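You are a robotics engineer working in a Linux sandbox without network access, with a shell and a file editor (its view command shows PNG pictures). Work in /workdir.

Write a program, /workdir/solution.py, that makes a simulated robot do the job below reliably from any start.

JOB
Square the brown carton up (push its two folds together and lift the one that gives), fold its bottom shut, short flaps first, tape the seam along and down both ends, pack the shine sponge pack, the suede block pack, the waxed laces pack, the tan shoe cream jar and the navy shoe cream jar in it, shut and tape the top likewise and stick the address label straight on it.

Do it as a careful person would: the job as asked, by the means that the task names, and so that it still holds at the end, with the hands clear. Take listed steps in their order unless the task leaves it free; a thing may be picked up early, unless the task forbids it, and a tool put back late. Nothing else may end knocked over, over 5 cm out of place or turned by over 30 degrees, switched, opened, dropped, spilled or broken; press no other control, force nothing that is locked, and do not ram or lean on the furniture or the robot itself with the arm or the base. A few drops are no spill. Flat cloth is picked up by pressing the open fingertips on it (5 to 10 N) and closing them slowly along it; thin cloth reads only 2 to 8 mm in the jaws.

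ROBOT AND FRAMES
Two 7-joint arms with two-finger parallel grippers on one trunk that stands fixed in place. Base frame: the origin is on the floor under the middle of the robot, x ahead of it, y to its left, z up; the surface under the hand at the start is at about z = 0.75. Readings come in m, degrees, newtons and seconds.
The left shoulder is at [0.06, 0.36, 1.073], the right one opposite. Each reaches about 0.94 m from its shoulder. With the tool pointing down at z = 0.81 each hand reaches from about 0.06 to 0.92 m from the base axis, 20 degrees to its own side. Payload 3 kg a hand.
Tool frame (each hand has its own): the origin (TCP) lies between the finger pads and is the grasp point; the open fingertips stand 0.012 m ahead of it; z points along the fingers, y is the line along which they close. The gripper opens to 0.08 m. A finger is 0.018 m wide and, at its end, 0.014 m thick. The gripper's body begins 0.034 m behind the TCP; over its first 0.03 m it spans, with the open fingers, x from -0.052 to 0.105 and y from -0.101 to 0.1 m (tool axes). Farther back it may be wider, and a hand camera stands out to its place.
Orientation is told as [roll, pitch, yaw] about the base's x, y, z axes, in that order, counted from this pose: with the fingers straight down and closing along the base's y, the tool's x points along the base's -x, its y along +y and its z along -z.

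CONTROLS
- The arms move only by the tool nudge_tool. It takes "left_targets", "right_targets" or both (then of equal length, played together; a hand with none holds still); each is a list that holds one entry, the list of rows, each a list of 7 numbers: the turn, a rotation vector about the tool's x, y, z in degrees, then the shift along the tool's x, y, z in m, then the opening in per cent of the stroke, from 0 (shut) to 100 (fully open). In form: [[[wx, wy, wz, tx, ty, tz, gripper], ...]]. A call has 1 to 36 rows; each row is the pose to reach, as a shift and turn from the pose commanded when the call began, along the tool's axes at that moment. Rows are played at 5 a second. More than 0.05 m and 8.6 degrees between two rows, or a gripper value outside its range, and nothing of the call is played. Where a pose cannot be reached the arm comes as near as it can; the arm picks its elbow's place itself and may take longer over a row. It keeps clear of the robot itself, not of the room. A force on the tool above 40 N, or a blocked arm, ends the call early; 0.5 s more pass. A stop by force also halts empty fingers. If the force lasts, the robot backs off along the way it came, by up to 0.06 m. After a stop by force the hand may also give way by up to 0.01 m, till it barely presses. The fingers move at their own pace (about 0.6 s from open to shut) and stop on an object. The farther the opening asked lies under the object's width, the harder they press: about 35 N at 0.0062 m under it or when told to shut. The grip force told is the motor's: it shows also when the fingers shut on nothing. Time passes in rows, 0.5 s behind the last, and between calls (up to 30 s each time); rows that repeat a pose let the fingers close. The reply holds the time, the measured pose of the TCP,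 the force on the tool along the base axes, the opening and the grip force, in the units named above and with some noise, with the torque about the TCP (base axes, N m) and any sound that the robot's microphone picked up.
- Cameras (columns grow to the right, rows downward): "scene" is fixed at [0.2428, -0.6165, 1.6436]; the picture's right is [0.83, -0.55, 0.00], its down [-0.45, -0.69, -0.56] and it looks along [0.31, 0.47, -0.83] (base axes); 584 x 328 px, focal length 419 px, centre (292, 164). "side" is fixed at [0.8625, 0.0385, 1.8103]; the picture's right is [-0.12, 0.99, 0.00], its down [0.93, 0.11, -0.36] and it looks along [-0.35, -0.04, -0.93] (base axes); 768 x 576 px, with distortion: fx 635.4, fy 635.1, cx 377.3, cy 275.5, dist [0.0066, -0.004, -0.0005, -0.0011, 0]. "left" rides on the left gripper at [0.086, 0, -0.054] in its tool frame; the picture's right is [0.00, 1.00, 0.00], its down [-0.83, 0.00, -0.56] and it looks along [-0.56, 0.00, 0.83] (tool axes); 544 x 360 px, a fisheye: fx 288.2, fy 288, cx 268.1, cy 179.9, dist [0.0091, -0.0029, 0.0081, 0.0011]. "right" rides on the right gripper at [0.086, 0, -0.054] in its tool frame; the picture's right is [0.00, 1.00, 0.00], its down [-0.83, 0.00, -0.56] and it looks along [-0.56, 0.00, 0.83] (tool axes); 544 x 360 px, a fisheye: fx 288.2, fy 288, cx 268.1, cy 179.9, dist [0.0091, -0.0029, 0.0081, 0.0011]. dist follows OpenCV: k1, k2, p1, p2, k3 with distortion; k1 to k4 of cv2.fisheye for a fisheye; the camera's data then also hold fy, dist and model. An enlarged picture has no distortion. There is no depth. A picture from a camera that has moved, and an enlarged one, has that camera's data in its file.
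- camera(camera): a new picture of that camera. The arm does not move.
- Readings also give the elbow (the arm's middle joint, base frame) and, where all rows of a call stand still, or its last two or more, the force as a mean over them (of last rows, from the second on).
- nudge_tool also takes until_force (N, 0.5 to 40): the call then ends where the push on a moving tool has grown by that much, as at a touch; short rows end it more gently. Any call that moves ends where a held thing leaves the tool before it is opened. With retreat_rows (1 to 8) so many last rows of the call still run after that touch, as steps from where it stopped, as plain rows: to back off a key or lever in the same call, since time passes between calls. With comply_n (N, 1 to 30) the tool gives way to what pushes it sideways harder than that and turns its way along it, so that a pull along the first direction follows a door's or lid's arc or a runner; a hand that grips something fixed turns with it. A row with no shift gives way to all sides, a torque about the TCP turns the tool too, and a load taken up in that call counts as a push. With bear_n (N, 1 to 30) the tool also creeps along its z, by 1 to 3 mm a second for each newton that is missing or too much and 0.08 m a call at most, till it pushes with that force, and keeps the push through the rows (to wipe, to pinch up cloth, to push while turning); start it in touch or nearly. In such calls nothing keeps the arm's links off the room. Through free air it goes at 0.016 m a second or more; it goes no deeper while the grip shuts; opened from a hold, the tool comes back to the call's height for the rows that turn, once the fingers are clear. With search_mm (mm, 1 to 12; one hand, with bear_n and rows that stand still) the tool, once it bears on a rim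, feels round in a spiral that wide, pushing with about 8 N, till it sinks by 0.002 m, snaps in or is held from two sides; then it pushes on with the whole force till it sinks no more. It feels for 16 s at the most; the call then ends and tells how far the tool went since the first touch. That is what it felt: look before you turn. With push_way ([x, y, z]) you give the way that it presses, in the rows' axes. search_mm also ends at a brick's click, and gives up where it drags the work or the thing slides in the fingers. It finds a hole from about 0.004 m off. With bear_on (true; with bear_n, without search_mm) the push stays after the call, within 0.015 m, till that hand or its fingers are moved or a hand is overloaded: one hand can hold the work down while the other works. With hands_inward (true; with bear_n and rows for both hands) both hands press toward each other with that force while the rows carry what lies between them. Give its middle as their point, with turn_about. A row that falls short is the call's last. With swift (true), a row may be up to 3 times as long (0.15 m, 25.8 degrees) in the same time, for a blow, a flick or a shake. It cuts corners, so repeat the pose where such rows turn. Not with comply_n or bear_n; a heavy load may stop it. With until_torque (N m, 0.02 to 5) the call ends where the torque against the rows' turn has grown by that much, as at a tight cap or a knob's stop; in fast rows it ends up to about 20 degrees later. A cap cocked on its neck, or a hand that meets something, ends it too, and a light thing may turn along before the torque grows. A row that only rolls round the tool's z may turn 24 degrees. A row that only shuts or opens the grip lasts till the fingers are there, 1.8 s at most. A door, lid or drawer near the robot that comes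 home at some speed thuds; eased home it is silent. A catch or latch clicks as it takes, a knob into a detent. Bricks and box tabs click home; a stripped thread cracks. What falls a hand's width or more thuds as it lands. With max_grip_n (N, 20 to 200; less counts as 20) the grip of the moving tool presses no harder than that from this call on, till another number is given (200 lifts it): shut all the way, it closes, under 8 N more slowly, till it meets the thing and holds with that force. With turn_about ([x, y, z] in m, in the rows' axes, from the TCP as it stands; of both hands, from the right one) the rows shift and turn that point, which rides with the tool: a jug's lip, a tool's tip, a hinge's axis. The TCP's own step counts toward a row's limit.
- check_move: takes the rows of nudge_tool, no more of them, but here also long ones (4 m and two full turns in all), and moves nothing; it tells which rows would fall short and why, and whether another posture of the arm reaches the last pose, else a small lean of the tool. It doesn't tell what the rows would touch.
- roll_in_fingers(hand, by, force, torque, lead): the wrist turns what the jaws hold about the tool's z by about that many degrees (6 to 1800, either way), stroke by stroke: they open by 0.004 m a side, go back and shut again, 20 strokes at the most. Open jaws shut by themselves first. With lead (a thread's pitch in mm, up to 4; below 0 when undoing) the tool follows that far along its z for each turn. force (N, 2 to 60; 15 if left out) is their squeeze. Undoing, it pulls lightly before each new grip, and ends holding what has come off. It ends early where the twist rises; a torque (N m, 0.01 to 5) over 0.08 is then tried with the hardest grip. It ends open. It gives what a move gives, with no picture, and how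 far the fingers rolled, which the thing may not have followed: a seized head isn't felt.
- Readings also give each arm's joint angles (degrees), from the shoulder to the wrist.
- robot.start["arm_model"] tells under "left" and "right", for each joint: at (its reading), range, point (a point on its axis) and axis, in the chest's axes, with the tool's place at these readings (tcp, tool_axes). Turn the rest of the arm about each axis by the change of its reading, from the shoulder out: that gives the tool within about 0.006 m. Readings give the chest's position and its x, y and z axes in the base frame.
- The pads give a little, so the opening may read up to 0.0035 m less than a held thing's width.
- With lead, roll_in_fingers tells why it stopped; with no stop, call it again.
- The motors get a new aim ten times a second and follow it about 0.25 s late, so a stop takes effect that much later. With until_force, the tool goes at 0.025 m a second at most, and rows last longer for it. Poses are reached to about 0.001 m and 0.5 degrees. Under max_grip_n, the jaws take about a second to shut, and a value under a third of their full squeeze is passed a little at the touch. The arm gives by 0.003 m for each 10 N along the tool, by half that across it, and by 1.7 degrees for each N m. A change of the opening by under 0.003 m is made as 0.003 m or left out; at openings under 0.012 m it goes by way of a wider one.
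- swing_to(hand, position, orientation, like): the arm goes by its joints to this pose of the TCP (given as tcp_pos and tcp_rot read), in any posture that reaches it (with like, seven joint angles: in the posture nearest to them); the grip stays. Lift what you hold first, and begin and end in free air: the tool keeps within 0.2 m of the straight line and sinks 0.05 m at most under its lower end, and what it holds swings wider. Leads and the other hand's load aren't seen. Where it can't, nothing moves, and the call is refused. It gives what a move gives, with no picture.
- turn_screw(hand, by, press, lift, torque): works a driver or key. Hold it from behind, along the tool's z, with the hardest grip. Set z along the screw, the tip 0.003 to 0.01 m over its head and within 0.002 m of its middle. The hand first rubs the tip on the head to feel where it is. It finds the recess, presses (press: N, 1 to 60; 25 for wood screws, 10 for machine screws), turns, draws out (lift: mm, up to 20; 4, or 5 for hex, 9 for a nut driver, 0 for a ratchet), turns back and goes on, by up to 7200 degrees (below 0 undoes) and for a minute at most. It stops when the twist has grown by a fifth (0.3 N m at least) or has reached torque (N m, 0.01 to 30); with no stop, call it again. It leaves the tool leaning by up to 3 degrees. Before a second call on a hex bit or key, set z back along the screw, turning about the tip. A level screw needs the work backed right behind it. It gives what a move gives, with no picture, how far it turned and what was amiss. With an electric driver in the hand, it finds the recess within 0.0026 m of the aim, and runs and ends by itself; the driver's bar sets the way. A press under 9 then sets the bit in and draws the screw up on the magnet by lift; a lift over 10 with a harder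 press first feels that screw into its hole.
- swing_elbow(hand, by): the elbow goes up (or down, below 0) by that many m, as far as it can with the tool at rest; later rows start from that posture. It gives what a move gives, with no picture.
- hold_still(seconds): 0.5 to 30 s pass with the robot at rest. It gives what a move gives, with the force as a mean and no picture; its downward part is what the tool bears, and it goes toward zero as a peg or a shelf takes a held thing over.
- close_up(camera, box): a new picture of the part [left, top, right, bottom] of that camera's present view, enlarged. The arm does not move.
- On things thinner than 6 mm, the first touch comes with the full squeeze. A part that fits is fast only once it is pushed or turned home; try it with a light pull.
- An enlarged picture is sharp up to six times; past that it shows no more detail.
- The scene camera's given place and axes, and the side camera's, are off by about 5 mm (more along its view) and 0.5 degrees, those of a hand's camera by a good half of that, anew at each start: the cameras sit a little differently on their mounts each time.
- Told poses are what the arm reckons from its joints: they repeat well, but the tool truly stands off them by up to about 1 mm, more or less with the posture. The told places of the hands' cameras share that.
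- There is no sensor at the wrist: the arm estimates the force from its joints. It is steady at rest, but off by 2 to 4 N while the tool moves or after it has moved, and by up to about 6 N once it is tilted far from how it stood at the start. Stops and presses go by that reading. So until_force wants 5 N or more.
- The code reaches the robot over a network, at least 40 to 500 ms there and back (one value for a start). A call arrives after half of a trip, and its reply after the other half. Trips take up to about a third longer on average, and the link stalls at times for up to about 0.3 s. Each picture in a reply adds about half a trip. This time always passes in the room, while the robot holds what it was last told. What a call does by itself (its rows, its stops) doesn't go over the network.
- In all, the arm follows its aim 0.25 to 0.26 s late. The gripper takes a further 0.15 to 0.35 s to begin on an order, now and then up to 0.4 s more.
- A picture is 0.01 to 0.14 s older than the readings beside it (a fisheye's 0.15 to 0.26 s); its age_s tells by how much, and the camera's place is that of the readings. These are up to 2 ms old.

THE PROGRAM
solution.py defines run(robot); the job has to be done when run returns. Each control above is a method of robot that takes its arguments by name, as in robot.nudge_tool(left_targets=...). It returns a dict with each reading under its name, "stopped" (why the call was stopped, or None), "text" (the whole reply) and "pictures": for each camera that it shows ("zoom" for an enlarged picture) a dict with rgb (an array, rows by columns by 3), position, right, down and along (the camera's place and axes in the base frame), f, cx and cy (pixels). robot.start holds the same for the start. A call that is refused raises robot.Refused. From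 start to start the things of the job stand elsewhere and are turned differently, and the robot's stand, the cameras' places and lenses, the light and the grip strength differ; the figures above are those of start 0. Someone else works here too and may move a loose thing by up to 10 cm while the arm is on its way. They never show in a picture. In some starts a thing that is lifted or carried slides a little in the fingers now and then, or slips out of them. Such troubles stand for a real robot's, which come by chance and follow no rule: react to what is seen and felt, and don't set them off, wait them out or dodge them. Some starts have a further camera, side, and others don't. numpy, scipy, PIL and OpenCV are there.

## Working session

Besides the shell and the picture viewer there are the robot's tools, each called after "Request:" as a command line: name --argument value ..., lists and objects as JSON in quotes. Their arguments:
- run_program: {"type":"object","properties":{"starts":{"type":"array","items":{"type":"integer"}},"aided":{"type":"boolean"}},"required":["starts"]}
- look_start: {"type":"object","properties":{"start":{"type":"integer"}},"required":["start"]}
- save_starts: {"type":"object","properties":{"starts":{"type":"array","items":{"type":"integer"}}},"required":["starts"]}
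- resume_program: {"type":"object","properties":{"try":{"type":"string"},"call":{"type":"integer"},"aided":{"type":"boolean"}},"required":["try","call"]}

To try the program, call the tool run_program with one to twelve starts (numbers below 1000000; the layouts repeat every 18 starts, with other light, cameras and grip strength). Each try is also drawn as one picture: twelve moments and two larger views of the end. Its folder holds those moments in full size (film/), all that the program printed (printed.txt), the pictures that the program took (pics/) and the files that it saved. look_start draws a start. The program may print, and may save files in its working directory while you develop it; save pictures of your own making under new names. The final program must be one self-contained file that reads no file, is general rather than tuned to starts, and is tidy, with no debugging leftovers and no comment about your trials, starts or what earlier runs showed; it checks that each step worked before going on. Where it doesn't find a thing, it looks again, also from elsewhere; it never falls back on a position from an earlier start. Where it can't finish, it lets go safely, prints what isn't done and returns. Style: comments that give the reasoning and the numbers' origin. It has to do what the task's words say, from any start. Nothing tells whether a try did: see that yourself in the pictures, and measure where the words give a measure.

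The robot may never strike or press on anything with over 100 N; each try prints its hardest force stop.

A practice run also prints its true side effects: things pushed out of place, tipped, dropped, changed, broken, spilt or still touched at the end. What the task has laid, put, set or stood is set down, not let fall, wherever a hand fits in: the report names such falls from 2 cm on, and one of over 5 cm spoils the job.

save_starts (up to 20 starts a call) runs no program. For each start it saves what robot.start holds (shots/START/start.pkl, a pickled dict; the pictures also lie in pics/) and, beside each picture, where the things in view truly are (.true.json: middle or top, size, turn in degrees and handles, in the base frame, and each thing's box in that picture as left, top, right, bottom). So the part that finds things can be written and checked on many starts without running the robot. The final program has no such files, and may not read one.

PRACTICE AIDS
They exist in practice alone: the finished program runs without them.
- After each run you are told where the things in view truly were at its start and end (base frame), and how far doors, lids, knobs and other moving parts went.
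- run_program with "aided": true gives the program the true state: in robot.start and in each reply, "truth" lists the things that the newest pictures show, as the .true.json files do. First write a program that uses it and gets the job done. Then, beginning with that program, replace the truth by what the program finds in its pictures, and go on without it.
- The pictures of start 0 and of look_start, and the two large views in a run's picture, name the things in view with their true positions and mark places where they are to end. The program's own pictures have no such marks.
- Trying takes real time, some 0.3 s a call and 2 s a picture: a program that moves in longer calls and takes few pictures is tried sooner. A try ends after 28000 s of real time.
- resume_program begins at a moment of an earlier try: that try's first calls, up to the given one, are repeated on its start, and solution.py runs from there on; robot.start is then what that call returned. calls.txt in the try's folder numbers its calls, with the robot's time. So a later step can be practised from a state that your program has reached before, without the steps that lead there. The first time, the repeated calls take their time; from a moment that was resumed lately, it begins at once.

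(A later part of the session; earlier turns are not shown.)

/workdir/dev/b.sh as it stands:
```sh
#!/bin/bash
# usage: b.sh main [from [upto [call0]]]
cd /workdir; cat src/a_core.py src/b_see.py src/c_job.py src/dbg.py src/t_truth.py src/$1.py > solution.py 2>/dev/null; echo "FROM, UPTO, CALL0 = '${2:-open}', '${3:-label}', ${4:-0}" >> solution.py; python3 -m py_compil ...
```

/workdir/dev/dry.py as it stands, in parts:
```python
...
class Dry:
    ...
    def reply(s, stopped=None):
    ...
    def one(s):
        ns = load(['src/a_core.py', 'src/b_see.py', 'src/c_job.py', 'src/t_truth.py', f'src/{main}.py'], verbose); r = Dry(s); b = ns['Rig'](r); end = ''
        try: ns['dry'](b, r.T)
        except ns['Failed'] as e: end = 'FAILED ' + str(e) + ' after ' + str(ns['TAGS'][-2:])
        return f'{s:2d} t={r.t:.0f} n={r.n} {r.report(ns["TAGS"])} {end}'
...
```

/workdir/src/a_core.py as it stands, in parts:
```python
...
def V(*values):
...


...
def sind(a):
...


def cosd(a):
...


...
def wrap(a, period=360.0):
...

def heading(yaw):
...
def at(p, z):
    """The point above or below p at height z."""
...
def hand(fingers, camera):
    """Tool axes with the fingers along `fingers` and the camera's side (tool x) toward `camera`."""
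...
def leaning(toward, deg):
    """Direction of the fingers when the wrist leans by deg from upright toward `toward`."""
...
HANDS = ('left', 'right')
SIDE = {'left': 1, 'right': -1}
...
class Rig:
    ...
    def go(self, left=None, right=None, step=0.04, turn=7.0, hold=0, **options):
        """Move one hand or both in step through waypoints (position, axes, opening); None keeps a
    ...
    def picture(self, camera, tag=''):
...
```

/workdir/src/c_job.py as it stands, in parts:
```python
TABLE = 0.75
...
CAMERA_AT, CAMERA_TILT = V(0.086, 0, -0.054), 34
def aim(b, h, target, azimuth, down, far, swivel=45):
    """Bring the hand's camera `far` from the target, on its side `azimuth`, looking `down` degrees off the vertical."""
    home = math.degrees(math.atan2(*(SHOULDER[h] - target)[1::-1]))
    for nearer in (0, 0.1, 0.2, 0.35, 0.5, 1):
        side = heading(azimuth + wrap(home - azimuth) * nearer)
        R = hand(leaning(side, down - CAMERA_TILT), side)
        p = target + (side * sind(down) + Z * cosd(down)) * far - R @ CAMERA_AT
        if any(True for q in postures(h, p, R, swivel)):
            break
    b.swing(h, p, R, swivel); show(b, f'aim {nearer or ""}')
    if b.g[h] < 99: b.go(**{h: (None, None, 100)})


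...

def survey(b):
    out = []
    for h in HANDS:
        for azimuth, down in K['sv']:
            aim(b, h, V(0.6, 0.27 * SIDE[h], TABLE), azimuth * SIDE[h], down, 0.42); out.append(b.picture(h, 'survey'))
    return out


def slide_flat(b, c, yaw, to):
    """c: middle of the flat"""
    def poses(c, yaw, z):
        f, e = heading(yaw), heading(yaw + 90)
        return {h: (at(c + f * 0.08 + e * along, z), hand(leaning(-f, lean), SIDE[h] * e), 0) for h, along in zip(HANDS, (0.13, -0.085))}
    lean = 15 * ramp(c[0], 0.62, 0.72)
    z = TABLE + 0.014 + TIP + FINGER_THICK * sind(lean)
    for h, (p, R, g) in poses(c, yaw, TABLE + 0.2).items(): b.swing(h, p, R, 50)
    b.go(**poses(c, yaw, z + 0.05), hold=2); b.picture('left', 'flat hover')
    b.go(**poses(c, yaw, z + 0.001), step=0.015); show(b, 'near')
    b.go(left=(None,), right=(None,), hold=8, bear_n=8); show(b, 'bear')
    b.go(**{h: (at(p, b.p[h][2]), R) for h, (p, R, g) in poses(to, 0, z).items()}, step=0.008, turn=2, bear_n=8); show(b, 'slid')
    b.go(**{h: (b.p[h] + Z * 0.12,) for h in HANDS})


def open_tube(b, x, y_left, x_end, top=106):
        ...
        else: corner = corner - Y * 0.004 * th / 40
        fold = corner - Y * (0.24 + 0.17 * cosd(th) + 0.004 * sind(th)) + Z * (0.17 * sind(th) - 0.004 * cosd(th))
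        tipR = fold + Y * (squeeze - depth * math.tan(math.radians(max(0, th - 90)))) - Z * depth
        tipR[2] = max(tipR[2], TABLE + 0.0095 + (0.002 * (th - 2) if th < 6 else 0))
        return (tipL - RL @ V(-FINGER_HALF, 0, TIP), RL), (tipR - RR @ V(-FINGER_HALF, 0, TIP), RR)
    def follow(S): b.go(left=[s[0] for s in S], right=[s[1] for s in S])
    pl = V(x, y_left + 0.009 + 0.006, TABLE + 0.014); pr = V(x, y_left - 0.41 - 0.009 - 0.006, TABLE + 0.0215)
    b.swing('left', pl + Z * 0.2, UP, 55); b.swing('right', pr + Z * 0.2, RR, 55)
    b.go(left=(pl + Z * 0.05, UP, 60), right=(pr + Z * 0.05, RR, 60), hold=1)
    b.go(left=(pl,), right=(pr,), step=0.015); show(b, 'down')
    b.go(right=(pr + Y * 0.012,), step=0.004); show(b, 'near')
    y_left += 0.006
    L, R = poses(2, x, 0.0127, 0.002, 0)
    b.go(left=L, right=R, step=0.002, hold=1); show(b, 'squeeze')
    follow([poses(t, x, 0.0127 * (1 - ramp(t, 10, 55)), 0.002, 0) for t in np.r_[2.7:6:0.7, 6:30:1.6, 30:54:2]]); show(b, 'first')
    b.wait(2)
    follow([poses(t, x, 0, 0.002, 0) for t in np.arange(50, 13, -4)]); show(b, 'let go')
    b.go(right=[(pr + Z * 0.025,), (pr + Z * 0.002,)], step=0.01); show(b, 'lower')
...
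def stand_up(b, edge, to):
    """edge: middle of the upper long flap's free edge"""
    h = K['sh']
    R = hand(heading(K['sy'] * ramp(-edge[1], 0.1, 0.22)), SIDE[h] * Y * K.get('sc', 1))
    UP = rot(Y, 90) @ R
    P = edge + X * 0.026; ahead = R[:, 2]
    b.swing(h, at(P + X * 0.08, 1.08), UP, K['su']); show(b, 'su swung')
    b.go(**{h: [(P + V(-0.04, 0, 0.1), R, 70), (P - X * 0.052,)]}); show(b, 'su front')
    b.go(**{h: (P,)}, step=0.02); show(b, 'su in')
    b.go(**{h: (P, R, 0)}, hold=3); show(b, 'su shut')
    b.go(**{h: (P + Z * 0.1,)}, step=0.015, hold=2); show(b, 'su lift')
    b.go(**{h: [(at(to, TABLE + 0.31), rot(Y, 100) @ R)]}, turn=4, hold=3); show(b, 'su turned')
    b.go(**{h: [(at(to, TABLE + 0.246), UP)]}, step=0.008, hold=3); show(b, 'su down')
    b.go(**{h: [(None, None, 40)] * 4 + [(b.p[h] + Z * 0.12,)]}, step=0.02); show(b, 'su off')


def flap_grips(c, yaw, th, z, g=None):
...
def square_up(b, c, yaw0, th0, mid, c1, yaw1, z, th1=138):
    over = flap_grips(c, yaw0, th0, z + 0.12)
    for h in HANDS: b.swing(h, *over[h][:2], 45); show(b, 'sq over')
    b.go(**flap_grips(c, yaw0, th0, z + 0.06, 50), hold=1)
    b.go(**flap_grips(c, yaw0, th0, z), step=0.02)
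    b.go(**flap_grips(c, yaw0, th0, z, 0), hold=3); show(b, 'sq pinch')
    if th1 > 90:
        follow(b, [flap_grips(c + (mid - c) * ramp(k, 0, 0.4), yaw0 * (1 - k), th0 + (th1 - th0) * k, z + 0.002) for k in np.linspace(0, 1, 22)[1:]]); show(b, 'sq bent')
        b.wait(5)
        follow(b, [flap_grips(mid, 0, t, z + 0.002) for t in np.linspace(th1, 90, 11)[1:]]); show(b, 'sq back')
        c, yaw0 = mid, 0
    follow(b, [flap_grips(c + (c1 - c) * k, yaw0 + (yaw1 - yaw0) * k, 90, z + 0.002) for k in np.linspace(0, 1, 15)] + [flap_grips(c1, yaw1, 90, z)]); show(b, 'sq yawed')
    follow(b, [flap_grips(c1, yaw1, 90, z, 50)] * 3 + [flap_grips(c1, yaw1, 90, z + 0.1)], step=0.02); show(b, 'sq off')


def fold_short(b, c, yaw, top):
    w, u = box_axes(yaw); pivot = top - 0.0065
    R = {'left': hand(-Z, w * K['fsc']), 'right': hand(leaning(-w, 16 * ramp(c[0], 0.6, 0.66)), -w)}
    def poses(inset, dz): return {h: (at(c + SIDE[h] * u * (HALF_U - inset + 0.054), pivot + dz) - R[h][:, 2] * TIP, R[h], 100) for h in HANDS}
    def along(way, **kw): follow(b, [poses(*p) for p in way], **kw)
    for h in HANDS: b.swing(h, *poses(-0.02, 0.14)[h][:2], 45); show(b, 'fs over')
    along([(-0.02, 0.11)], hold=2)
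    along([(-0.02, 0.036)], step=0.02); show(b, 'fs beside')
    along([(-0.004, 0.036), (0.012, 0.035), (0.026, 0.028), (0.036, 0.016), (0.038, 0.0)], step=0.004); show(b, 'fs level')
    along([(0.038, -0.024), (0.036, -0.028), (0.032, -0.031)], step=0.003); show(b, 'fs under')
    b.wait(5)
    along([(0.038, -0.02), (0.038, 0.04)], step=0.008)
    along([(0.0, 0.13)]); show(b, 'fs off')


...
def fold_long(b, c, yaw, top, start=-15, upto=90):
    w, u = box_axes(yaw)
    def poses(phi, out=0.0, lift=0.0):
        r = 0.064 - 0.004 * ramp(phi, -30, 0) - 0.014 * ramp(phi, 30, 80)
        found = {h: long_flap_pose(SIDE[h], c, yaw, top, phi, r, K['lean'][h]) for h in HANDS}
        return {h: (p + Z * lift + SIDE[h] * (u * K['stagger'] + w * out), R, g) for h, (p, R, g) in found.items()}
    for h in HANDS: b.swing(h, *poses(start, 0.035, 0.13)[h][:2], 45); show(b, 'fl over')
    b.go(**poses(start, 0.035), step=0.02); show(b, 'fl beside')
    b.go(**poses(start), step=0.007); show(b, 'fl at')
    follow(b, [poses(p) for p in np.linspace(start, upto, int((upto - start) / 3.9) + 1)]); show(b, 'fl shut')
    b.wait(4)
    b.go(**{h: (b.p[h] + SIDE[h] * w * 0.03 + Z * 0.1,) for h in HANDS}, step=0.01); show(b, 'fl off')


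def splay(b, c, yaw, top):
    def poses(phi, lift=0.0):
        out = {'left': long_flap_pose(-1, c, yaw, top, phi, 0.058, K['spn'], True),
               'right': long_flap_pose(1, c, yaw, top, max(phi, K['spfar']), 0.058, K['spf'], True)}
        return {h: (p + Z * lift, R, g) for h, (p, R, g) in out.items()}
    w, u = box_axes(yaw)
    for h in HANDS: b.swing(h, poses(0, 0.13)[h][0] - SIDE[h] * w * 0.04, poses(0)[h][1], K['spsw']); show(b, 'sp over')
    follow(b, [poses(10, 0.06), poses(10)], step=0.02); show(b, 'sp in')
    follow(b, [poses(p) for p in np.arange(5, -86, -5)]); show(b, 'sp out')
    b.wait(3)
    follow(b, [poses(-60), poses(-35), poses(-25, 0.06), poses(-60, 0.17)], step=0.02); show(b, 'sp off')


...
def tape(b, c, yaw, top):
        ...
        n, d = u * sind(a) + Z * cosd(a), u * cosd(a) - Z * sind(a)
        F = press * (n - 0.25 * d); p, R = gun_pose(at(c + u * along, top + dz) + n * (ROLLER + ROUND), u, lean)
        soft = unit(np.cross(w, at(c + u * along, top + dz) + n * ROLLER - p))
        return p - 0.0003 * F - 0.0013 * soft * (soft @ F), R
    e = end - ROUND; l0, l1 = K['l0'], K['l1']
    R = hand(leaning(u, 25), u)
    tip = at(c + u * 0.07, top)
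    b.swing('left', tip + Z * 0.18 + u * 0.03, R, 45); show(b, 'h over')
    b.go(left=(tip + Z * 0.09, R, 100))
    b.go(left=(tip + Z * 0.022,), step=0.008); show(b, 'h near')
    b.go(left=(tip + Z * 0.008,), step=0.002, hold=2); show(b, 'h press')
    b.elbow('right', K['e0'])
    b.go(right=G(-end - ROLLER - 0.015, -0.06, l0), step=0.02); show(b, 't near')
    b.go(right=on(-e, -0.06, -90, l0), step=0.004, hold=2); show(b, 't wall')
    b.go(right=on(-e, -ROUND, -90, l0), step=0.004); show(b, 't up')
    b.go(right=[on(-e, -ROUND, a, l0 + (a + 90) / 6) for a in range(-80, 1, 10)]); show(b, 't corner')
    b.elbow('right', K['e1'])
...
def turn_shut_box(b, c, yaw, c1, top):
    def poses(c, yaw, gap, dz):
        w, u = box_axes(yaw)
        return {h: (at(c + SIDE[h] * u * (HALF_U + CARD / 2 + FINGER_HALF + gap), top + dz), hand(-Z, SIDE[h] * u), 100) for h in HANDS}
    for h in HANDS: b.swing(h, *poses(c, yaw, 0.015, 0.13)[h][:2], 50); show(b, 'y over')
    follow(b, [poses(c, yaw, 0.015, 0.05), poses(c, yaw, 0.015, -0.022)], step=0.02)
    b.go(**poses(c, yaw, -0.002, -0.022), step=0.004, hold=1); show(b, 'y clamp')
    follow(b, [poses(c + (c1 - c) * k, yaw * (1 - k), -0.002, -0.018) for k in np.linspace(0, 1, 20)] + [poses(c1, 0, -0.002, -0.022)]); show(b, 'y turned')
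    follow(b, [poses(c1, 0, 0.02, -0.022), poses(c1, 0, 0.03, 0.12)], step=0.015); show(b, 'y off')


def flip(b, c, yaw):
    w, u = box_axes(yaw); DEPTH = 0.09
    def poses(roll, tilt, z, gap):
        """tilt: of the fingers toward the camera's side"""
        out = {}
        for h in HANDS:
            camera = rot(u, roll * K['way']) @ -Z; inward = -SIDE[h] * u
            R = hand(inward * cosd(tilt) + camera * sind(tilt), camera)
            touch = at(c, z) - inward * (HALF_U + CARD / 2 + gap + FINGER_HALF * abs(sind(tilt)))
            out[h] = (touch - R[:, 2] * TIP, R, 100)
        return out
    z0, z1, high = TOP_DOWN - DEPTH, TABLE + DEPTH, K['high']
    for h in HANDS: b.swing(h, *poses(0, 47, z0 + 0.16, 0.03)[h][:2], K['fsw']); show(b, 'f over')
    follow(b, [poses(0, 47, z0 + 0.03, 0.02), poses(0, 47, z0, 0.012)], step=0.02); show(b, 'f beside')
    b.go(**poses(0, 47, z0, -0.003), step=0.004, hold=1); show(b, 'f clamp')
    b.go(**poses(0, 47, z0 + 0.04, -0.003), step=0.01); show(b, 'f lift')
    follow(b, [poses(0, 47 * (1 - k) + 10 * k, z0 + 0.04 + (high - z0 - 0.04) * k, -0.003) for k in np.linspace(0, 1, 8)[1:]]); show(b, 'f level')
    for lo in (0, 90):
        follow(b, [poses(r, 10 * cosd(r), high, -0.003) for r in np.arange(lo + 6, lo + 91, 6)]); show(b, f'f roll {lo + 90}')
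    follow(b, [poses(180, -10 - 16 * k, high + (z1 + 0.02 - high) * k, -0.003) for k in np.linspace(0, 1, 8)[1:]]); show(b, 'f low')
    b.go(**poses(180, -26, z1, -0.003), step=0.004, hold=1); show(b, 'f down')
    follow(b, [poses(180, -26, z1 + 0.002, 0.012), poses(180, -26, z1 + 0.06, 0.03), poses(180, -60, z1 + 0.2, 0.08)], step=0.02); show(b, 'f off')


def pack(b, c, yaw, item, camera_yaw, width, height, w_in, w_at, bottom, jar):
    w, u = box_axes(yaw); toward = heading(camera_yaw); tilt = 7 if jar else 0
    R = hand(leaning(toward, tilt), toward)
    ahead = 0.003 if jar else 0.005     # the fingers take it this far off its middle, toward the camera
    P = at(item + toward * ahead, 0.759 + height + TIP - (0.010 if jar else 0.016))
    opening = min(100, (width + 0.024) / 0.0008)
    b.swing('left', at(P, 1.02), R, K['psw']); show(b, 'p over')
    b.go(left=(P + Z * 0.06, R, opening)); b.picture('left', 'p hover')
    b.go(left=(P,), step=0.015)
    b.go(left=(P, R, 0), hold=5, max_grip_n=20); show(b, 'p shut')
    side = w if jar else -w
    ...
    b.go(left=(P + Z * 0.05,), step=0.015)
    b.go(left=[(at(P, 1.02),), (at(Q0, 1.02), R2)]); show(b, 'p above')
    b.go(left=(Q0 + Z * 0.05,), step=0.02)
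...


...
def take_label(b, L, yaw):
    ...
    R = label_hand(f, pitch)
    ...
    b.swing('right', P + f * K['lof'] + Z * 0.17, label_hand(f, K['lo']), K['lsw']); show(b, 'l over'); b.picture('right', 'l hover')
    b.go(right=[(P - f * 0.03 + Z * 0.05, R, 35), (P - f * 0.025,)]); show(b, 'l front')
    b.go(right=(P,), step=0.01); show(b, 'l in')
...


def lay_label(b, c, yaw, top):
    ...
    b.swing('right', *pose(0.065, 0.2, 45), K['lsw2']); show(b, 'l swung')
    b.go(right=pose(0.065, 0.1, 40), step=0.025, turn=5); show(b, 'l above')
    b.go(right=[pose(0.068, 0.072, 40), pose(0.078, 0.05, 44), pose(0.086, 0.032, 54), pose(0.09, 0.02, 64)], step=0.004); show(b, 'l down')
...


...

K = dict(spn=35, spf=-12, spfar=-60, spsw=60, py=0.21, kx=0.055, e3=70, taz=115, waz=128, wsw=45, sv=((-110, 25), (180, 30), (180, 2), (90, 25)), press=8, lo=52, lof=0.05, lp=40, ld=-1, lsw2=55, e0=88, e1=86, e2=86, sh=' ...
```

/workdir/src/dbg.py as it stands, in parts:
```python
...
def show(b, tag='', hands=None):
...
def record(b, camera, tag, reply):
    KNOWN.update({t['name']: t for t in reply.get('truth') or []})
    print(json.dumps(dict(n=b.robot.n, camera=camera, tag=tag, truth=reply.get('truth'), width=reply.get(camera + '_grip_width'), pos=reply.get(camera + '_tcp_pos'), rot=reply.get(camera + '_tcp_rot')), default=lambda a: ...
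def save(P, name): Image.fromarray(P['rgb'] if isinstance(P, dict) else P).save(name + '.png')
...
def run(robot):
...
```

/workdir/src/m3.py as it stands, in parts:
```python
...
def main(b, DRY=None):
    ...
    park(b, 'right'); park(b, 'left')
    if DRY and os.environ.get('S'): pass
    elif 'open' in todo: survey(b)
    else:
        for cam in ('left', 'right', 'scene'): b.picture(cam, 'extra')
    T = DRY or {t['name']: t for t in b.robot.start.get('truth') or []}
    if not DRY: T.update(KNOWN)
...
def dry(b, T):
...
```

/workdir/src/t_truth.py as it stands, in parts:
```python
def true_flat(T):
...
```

View /workdir/tmp/a.png

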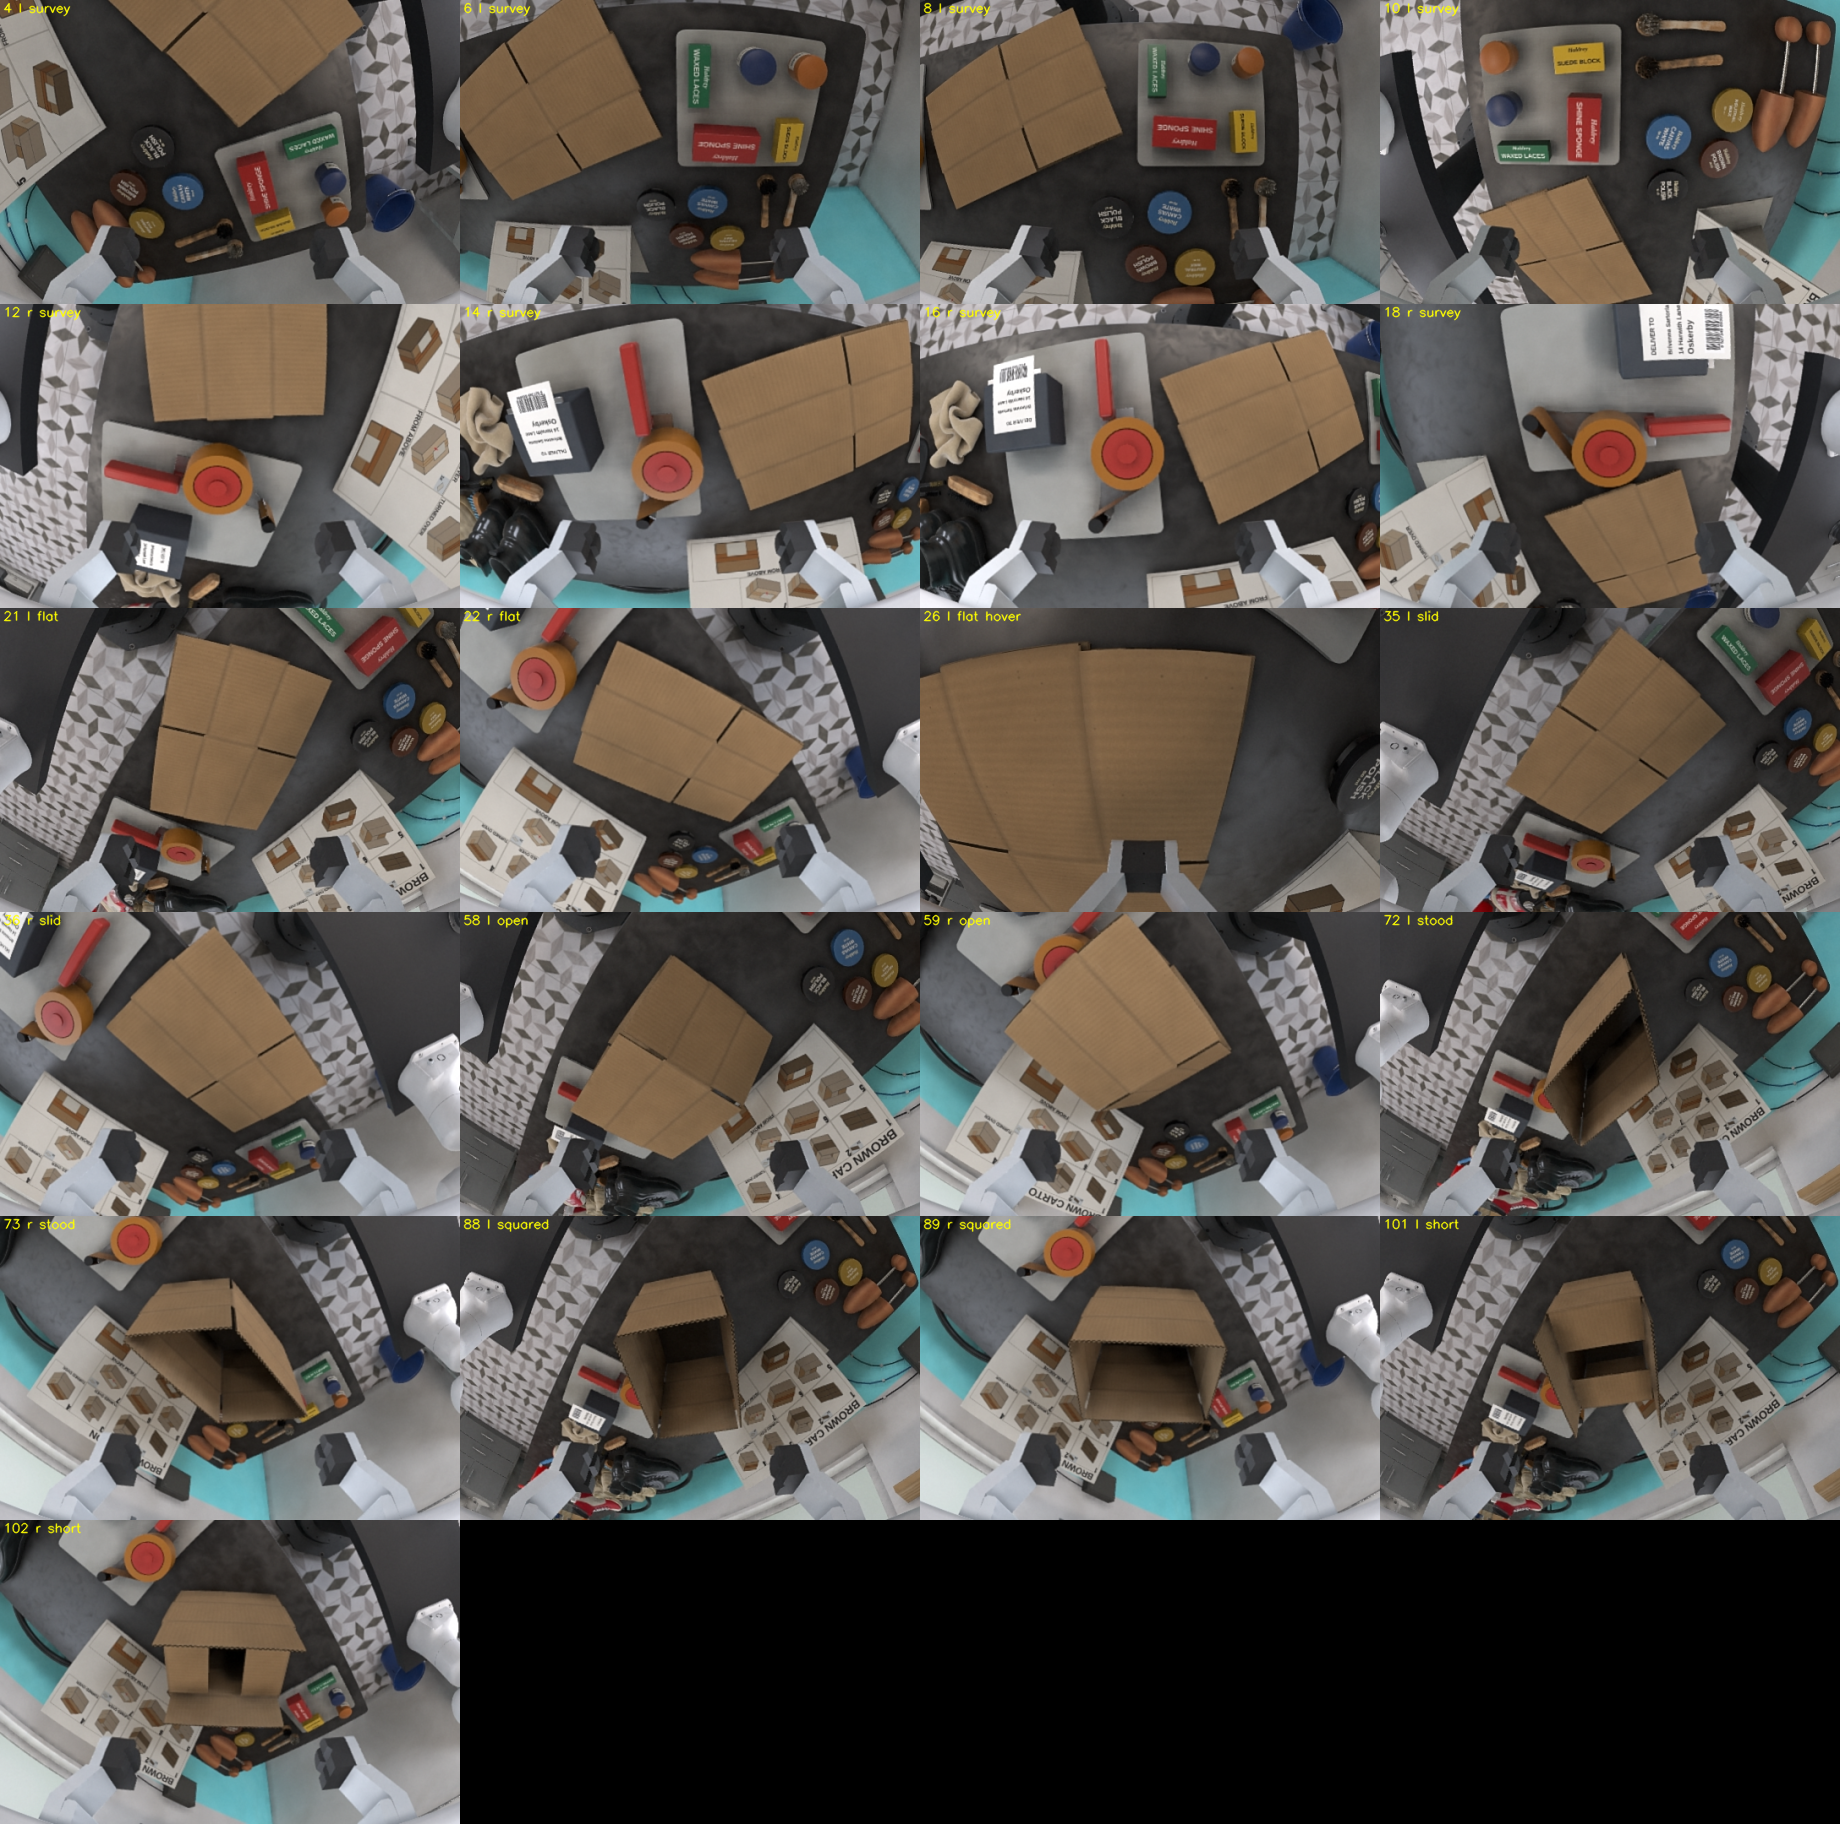

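```bash
cd /workdir; python3 - <<'E'
import re
s = open('src/c_job.py').read()
s = s.replace('''def survey(b):
    out = []
    for h in HANDS:
        for azimuth, down in K['sv']:
            aim(b, h, V(0.6, 0.27 * SIDE[h], TABLE), azimuth * SIDE[h], down, 0.42); out.append(b.picture(h, 'survey'))
    return out
''', '''def overview(b):
    for h in HANDS: aim(b, h, V(0.62, 0.17 * SIDE[h], TABLE), 165 * SIDE[h], 22, 0.5); b.picture(h, 'overview')


def survey(b, c):
    out = []
    for h in HANDS:
        for dx, dy, azimuth, down, far in K['sv']:
            aim(b, h, c + V(dx, dy * SIDE[h], 0), azimuth * SIDE[h], down, far); out.append(b.picture(h, 'survey'))
    return out


def hover(b, tag, hands=HANDS):
    for h in hands: b.picture(h, 'hover ' + tag)
''')
s = s.replace("sv=((-110, 25), (180, 30), (180, 2), (90, 25))", "sv=((0.0, 0.33, -130, 22, 0.42), (0.03, 0.36, 180, 30, 0.34), (-0.02, 0.3, 180, 2, 0.42), (0.04, 0.26, 90, 28, 0.4))")
s = s.replace("hold=2); b.picture('left', 'flat hover')", "hold=2); hover(b, 'slide')")
s = s.replace("right=(pr + Z * 0.05, RR, 60), hold=1)\n", "right=(pr + Z * 0.05, RR, 60), hold=1); hover(b, 'open')\n")
s = s.replace("show(b, 'su front')", "show(b, 'su front'); hover(b, 'stand', [h])")
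s = s.replace("b.go(**flap_grips(c, yaw0, th0, z + 0.06, 50), hold=1)", "b.go(**flap_grips(c, yaw0, th0, z + 0.06, 50), hold=1); hover(b, 'square')")
s = s.replace("along([(-0.02, 0.11)], hold=2)", "along([(-0.02, 0.11)], hold=2); hover(b, 'short')")
s = s.replace("show(b, 'fl over')\n", "show(b, 'fl over')\n    hover(b, 'long')\n")
s = s.replace("show(b, 'sp over')\n", "show(b, 'sp over')\n    hover(b, 'splay')\n")
s = s.replace("b.go(left=(tip + Z * 0.09, R, 100))", "b.go(left=(tip + Z * 0.09, R, 100)); hover(b, 'tape')")
s = s.replace("show(b, 'y over')\n", "show(b, 'y over')\n    hover(b, 'turn')\n")
s = s.replace("show(b, 'f over')\n", "show(b, 'f over')\n    hover(b, 'flip')\n")
s = s.replace("show(b, 'p above')", "show(b, 'p above'); b.picture('left', 'p above')")
s = s.replace("show(b, 'l above')", "show(b, 'l above'); b.picture('right', 'l above')")
s = s.replace("show(b, 'l front')", "show(b, 'l front'); b.picture('right', 'l front')")
open('src/c_job.py', 'w').write(s)
s = open('src/m3.py').read()
s = s.replace("elif 'open' in todo: survey(b)\n", """elif 'open' in todo:
        overview(b); T = DRY or dict({t['name']: t for t in b.robot.start.get('truth') or []}, **KNOWN)
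        survey(b, true_flat(T)[0] if DRY or 'brown carton' not in T else at(V(*T['brown carton']['centre']) - heading(T['brown carton']['yaw'] + 180) * 0.085, TABLE))
""")
open('src/m3.py', 'w').write(s)
s = open('src/dbg.py').read()
s = s.replace("width=reply.get(camera + '_grip_width'), pos=reply.get(camera + '_tcp_pos'), rot=reply.get(camera + '_tcp_rot'))", "state={k: v for k, v in b.last.items() if k.split('_')[0] in HANDS})")
open('src/dbg.py', 'w').write(s)
E
dev/b.sh m3; time python3 dev/dry.py m3 all | cut -c1-330
```

```text
built m3
 0 t=904 n=444 aim : r swing sinks -0.141; aim : l swing sinks -0.143; gp near: r limit j2 0.500; f beside: r hits gun 0.003; f clamp: r hits gun 0.003; f off: r hits gun 0.003; aim : arms 0.018; p shut: l limit j7 0.500; p above: l limit j7 2; sq yawed: l limit j7 0.781; sq off: l limit j7 0.781 
 1 t=904 n=444 aim : r swing sinks -0.103; aim : l swing sinks -0.132; gp near: r limit j2 0.500; aim : arms 0.018; sq yawed: l limit j7 1; sq off: l limit j7 1 
 2 t=900 n=443 aim : r swing sinks -0.125; aim : l swing sinks -0.124; gp near: r limit j2 2; aim : arms 0.019; p shut: l limit j7 0.500; p above: l limit j7 0.885 
 3 t=904 n=444 aim : r swing sinks -0.108; aim : l swing sinks -0.163; gp near: r limit j2 0.500; aim : arms 0.018; p shut: l limit j7 0.500; p above: l limit j7 1; sq yawed: l limit j7 0.775; sq off: l limit j7 0.775 
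 4 t=906 n=444 aim : r swing sinks -0.140; aim : l swing sinks -0.133; gp near: r limit j2 0.500; f beside: r hits gun 0.003; f clamp: r hits gun 0.003; aim : arms 0.019; p shut: l limit j7 0.500; p above: l limit j7 2; sq yawed: l limit j7 0.819; sq off: l limit j7 0.819; fs beside: r hits leaflet -0.001; fs level: r hits leafl
 5 t=900 n=442 aim : r swing sinks -0.128; aim : l swing sinks -0.155; gp near: r limit j2 2; f beside: r hits gun 0.003; f clamp: r hits gun 0.003; f down: r hits gun -0.000; f off: r hits gun 0.001; aim : arms 0.019; p shut: l limit j7 0.500; p above: l limit j7 2; fs beside: r hits leaflet 0.003; fs level: r hits leaflet 0.00
 6 t=900 n=443 aim : r swing sinks -0.114; aim : l swing sinks -0.144; gp near: r limit j2 0.500; aim : arms 0.018; p shut: l limit j7 0.500; p above: l limit j7 1; sq yawed: l limit j7 0.806; sq off: l limit j7 0.806 
 7 t=904 n=444 aim : r swing sinks -0.100; aim : l swing sinks -0.112; gp near: r limit j2 0.500; aim : arms 0.018; sq yawed: l limit j7 0.955; sq off: l limit j7 0.955 
 8 t=903 n=443 aim : r swing sinks -0.094; aim : l swing sinks -0.160; gp near: r limit j2 2; aim : arms 0.018; p shut: l limit j7 0.500; p above: l limit j7 1; sq yawed: l limit j7 0.827; sq off: l limit j7 0.827 
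 9 t=901 n=443 aim : r swing sinks -0.106; aim : l swing sinks -0.124; gp near: r limit j2 0.500; aim : arms 0.018; p shut: l limit j7 0.500; p above: l limit j7 1; sq yawed: l limit j7 0.781; sq off: l limit j7 0.781 
10 t=904 n=444 aim : r swing sinks -0.111; aim : l swing sinks -0.146; gp near: r limit j2 0.566; f beside: r hits gun 0.003; f clamp: r hits gun 0.003; aim : arms 0.018; p shut: l limit j7 0.500; p above: l limit j7 1; sq yawed: l limit j7 0.775; sq off: l limit j7 0.775 
11 t=30 n=18 aim : r swing sinks -0.098; aim : l swing sinks -0.117 FAILED a pose is out of reach after [(15, 'aim '), (17, 'aim ')]
12 t=18 n=10 aim : r swing sinks -0.111; aim : l swing sinks -0.150 FAILED a pose is out of reach after [(7, 'aim '), (9, 'aim ')]
13 t=905 n=444 aim : r swing sinks -0.134; aim : l swing sinks -0.154; gp near: r limit j2 0.500; aim : arms 0.018; p shut: l limit j7 0.500; p above: l limit j7 1; sq yawed: l limit j7 0.871; sq off: l limit j7 0.871 
14 t=18 n=10 aim : r swing sinks -0.122; aim : l swing sinks -0.153 FAILED a pose is out of reach after [(7, 'aim '), (9, 'aim ')]
15 t=903 n=443 aim : r swing sinks -0.151; aim : l swing sinks -0.155; gp near: r limit j2 2; aim : arms 0.018; p shut: l limit j7 0.500; p above: l limit j7 1; sq yawed: l limit j7 0.846; sq off: l limit j7 0.846 
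16 t=18 n=10 aim : r swing sinks -0.149; aim : l swing sinks -0.148 FAILED a pose is out of reach after [(7, 'aim '), (9, 'aim ')]
17 t=903 n=444 aim : r swing sinks -0.101; aim : l swing sinks -0.155; gp near: r limit j2 0.500; aim : arms 0.018; p shut: l limit j7 0.500; p above: l limit j7 1; sq yawed: l limit j7 0.892; sq off: l limit j7 0.892 
real	1m20.355s
user	2m37.119s
sys	0m0.263s
```

```bash
cd /workdir; python3 - <<'E'
s = open('src/c_job.py').read()
s = s.replace('''        side = heading(azimuth + wrap(home - azimuth) * nearer)
        R = hand(leaning(side, down - CAMERA_TILT), side)
        p = target + (side * sind(down) + Z * cosd(down)) * far - R @ CAMERA_AT
''', '''        side, tilt = heading(azimuth + wrap(home - azimuth) * nearer), down + max(0, 40 - down) * nearer
        R = hand(leaning(side, tilt - CAMERA_TILT), side)
        p = target + (side * sind(tilt) + Z * cosd(tilt)) * far - R @ CAMERA_AT
''')
open('src/c_job.py', 'w').write(s)
E
dev/b.sh m3; S='open' python3 - <<'E'
import subprocess, os
s = open('/workdir/src/m3.py').read()
open('/workdir/src/m3t.py', 'w').write(s.replace("if DRY and os.environ.get('S'): pass\n    elif", "if"))
print(subprocess.run('python3 dev/dry.py m3t 11,12,14,16,4 aim | cut -c1-200', shell=True, capture_output=True, text=True).stdout)
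E
rm src/m3t.py
```

```text
built m3
   aim        l [0.509 0.2   1.143] [-71  39 109 112 -30  94  32] sw 45
   aim        r [ 0.509 -0.2    1.143] [-71  39 109 112 -30  94  32] sw 45
   aim        l [0.638 0.296 1.069] [-65  42  85 103 -31  79  78] sw 45
   aim        l [0.634 0.391 0.985] [-72  44  81 112 -46  71  27] sw 45
   aim        l [0.702 0.331 1.078] [-17  58  52  37 -34 127  16] sw 45
   aim        l [0.732 0.399 1.04 ] [-53  46  71  88 -50  80 -66] sw 45
   aim        r [ 0.638 -0.234  1.069] [-57  42  84 102 -31  78  83] sw 45
   aim        r [ 0.634 -0.329  0.985] [-66  44  81 112 -46  71  33] sw 45
   aim 0.1    r [ 0.68  -0.269  1.08 ] [-25  50  60  60 -30 115  25] sw 45
   aim        r [ 0.732 -0.337  1.04 ] [-47  46  71  88 -49  81 -61] sw 45
   aim        l [0.58  0.175 1.101] [-64  40 100 114 -40  76  -4] sw 45
   aim        r [ 0.58  -0.113  1.101] [-53  40  95 109 -41  77   1] sw 45
   aim        r [ 0.502 -0.124  1.101] [-69  41 110 123 -40  75   6] sw 45
   aim        l [0.502 0.163 1.101] [-77  42 114 127 -39  75   2] sw 45
11 t=122 n=58 aim : r swing sinks -0.098; aim : l swing sinks -0.117 
   aim        l [0.509 0.2   1.143] [-71  39 109 112 -30  94  32] sw 45
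   aim        r [ 0.509 -0.2    1.143] [-71  39 109 112 -30  94  32] sw 45
   aim        l [0.71  0.18  1.069] [-33  46  68  80 -31  83  83] sw 45
   aim        l [0.706 0.275 0.985] [-45  48  69  94 -44  75  33] sw 45
   aim 0.35   l [0.698 0.218 1.076] [-24  49  63  65 -34 104  26] sw 45
   aim        l [0.804 0.283 1.04 ] [-23  54  57  59 -49  88 -66] sw 45
   aim        r [ 0.71  -0.351  1.069] [-51  45  71  84 -31  85  70] sw 45
   aim        r [ 0.706 -0.445  0.985] [-59  48  69  94 -45  76  18] sw 45
   aim 0.35   r [ 0.698 -0.385  1.076] [-42  47  65  71 -36 104  19] sw 45
   aim        r [ 0.804 -0.453  1.04 ] [-37  54  58  61 -49  86 -78] sw 45
   aim        l [0.652 0.058 1.101] [-27  43  76  87 -41  81  -2] sw 45
   aim        r [ 0.652 -0.229  1.101] [-57  40  88 102 -41  78 -14] sw 45
   aim        r [ 0.515 -0.226  1.101] [-87  42 116 128 -39  75  -5] sw 45
   aim        l [0.515 0.061 1.101] [-53  40 101 115 -41  76  10] sw 45
12 t=123 n=58 aim : r swing sinks -0.111; aim : l swing sinks -0.150 
   aim        l [0.509 0.2   1.143] [-71  39 109 112 -30  94  32] sw 45
   aim        r [ 0.509 -0.2    1.143] [-71  39 109 112 -30  94  32] sw 45
   aim        l [0.675 0.189 1.069] [-43  44  75  91 -31  80  85] sw 45
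   aim        l [0.671 0.284 0.985] [-53  46  74 103 -45  73  35] sw 45
   aim 0.2    l [0.695 0.224 1.079] [-19  52  59  56 -32 113  26] sw 45
   aim        l [0.769 0.292 1.04 ] [-33  49  64  75 -49  84 -62] sw 45
   aim        r [ 0.675 -0.341  1.069] [-60  43  78  94 -31  82  72] sw 45
   aim        r [ 0.671 -0.436  0.985] [-67  46  74 103 -46  74  21] sw 45
   aim 0.2    r [ 0.695 -0.376  1.079] [-35  49  61  62 -35 112  17] sw 45
   aim        r [ 0.769 -0.444  1.04 ] [-46  49  64  76 -49  82 -73] sw 45
   aim        l [0.617 0.068 1.101] [-36  41  83  96 -41  79   1] sw 45
   aim        r [ 0.617 -0.22   1.101] [-64  40  95 109 -40  77 -10] sw 45
   aim        r [ 0.514 -0.229  1.101] [-87  43 116 128 -39  75  -6] sw 45
   aim        l [0.514 0.058 1.101] [-52  40 101 115 -41  76  10] sw 45
14 t=122 n=58 aim : r swing sinks -0.122; aim : l swing sinks -0.153 
   aim        l [0.509 0.2   1.143] [-71  39 109 112 -30  94  32] sw 45
   aim        r [ 0.509 -0.2    1.143] [-71  39 109 112 -30  94  32] sw 45
   aim        l [0.619 0.13  1.069] [-46  42  82 101 -31  76  93] sw 45
   aim        l [0.615 0.225 0.985] [-56  44  81 113 -45  70  43] sw 45
   aim 0.1    l [0.661 0.165 1.08 ] [-17  51  60  60 -27 113  33] sw 45
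   aim        l [0.713 0.233 1.04 ] [-39  46  71  89 -49  81 -52] sw 45
   aim        r [ 0.619 -0.401  1.069] [-79  41  88 107 -31  80  69] sw 45
   aim        r [ 0.615 -0.495  0.985] [-83  44  81 113 -47  72  17] sw 45
   aim        r [ 0.683 -0.435  1.078] [-33  53  57  52 -37 123  10] sw 45
   aim        r [ 0.713 -0.503  1.04 ] [-64  45  72  90 -50  79 -75] sw 45
   aim        l [0.561 0.009 1.101] [-34  40  87 101 -41  78   9] sw 45
   aim        r [ 0.561 -0.279  1.101] [-86  41 109 122 -39  75 -13] sw 45
   aim        r [ 0.559 -0.284  1.101] [-87  41 109 123 -39  75 -14] sw 45
   aim        l [0.559 0.004 1.101] [-33  40  87 100 -41  78  10] sw 45
16 t=120 n=58 aim : r swing sinks -0.149; aim : l swing sinks -0.148 
   aim        l [0.509 0.2   1.143] [-71  39 109 112 -30  94  32] sw 45
   aim        r [ 0.509 -0.2    1.143] [-71  39 109 112 -30  94  32] sw 45
   aim        l [0.465 0.256 1.069] [-99  45 118 137 -28  73  88] sw 45
   aim        l [0.461 0.351 0.985] [-107   45  111  146  -45   67   36] sw 45
   aim        l [0.529 0.291 1.078] [-64  41  88 104 -24 105  34] sw 45
   aim        l [0.559 0.359 1.04 ] [-90  42 103 127 -49  75 -54] sw 45
   aim        r [ 0.465 -0.274  1.069] [-102   45  119  137  -28   73   86] sw 45
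   aim        r [ 0.461 -0.369  0.985] [-109   45  111  146  -45   67   34] sw 45
   aim        r [ 0.529 -0.309  1.078] [-67  41  89 105 -25 105  33] sw 45
   aim        r [ 0.559 -0.377  1.04 ] [-92  42 103 127 -49  74 -56] sw 45
   aim        l [0.407 0.135 1.101] [-83  47 127 139 -37  75  12] sw 45
   aim        r [ 0.407 -0.153  1.101] [-87  48 129 140 -36  75  10] sw 45
   aim        r [ 0.319 -0.162  1.101] [-96  57 142 151 -32  78  15] sw 45
   aim        l [0.319 0.125 1.101] [-86  53 138 148 -34  77  21] sw 45
 4 t=122 n=58 aim : r swing sinks -0.140; aim : l swing sinks -0.133 
```

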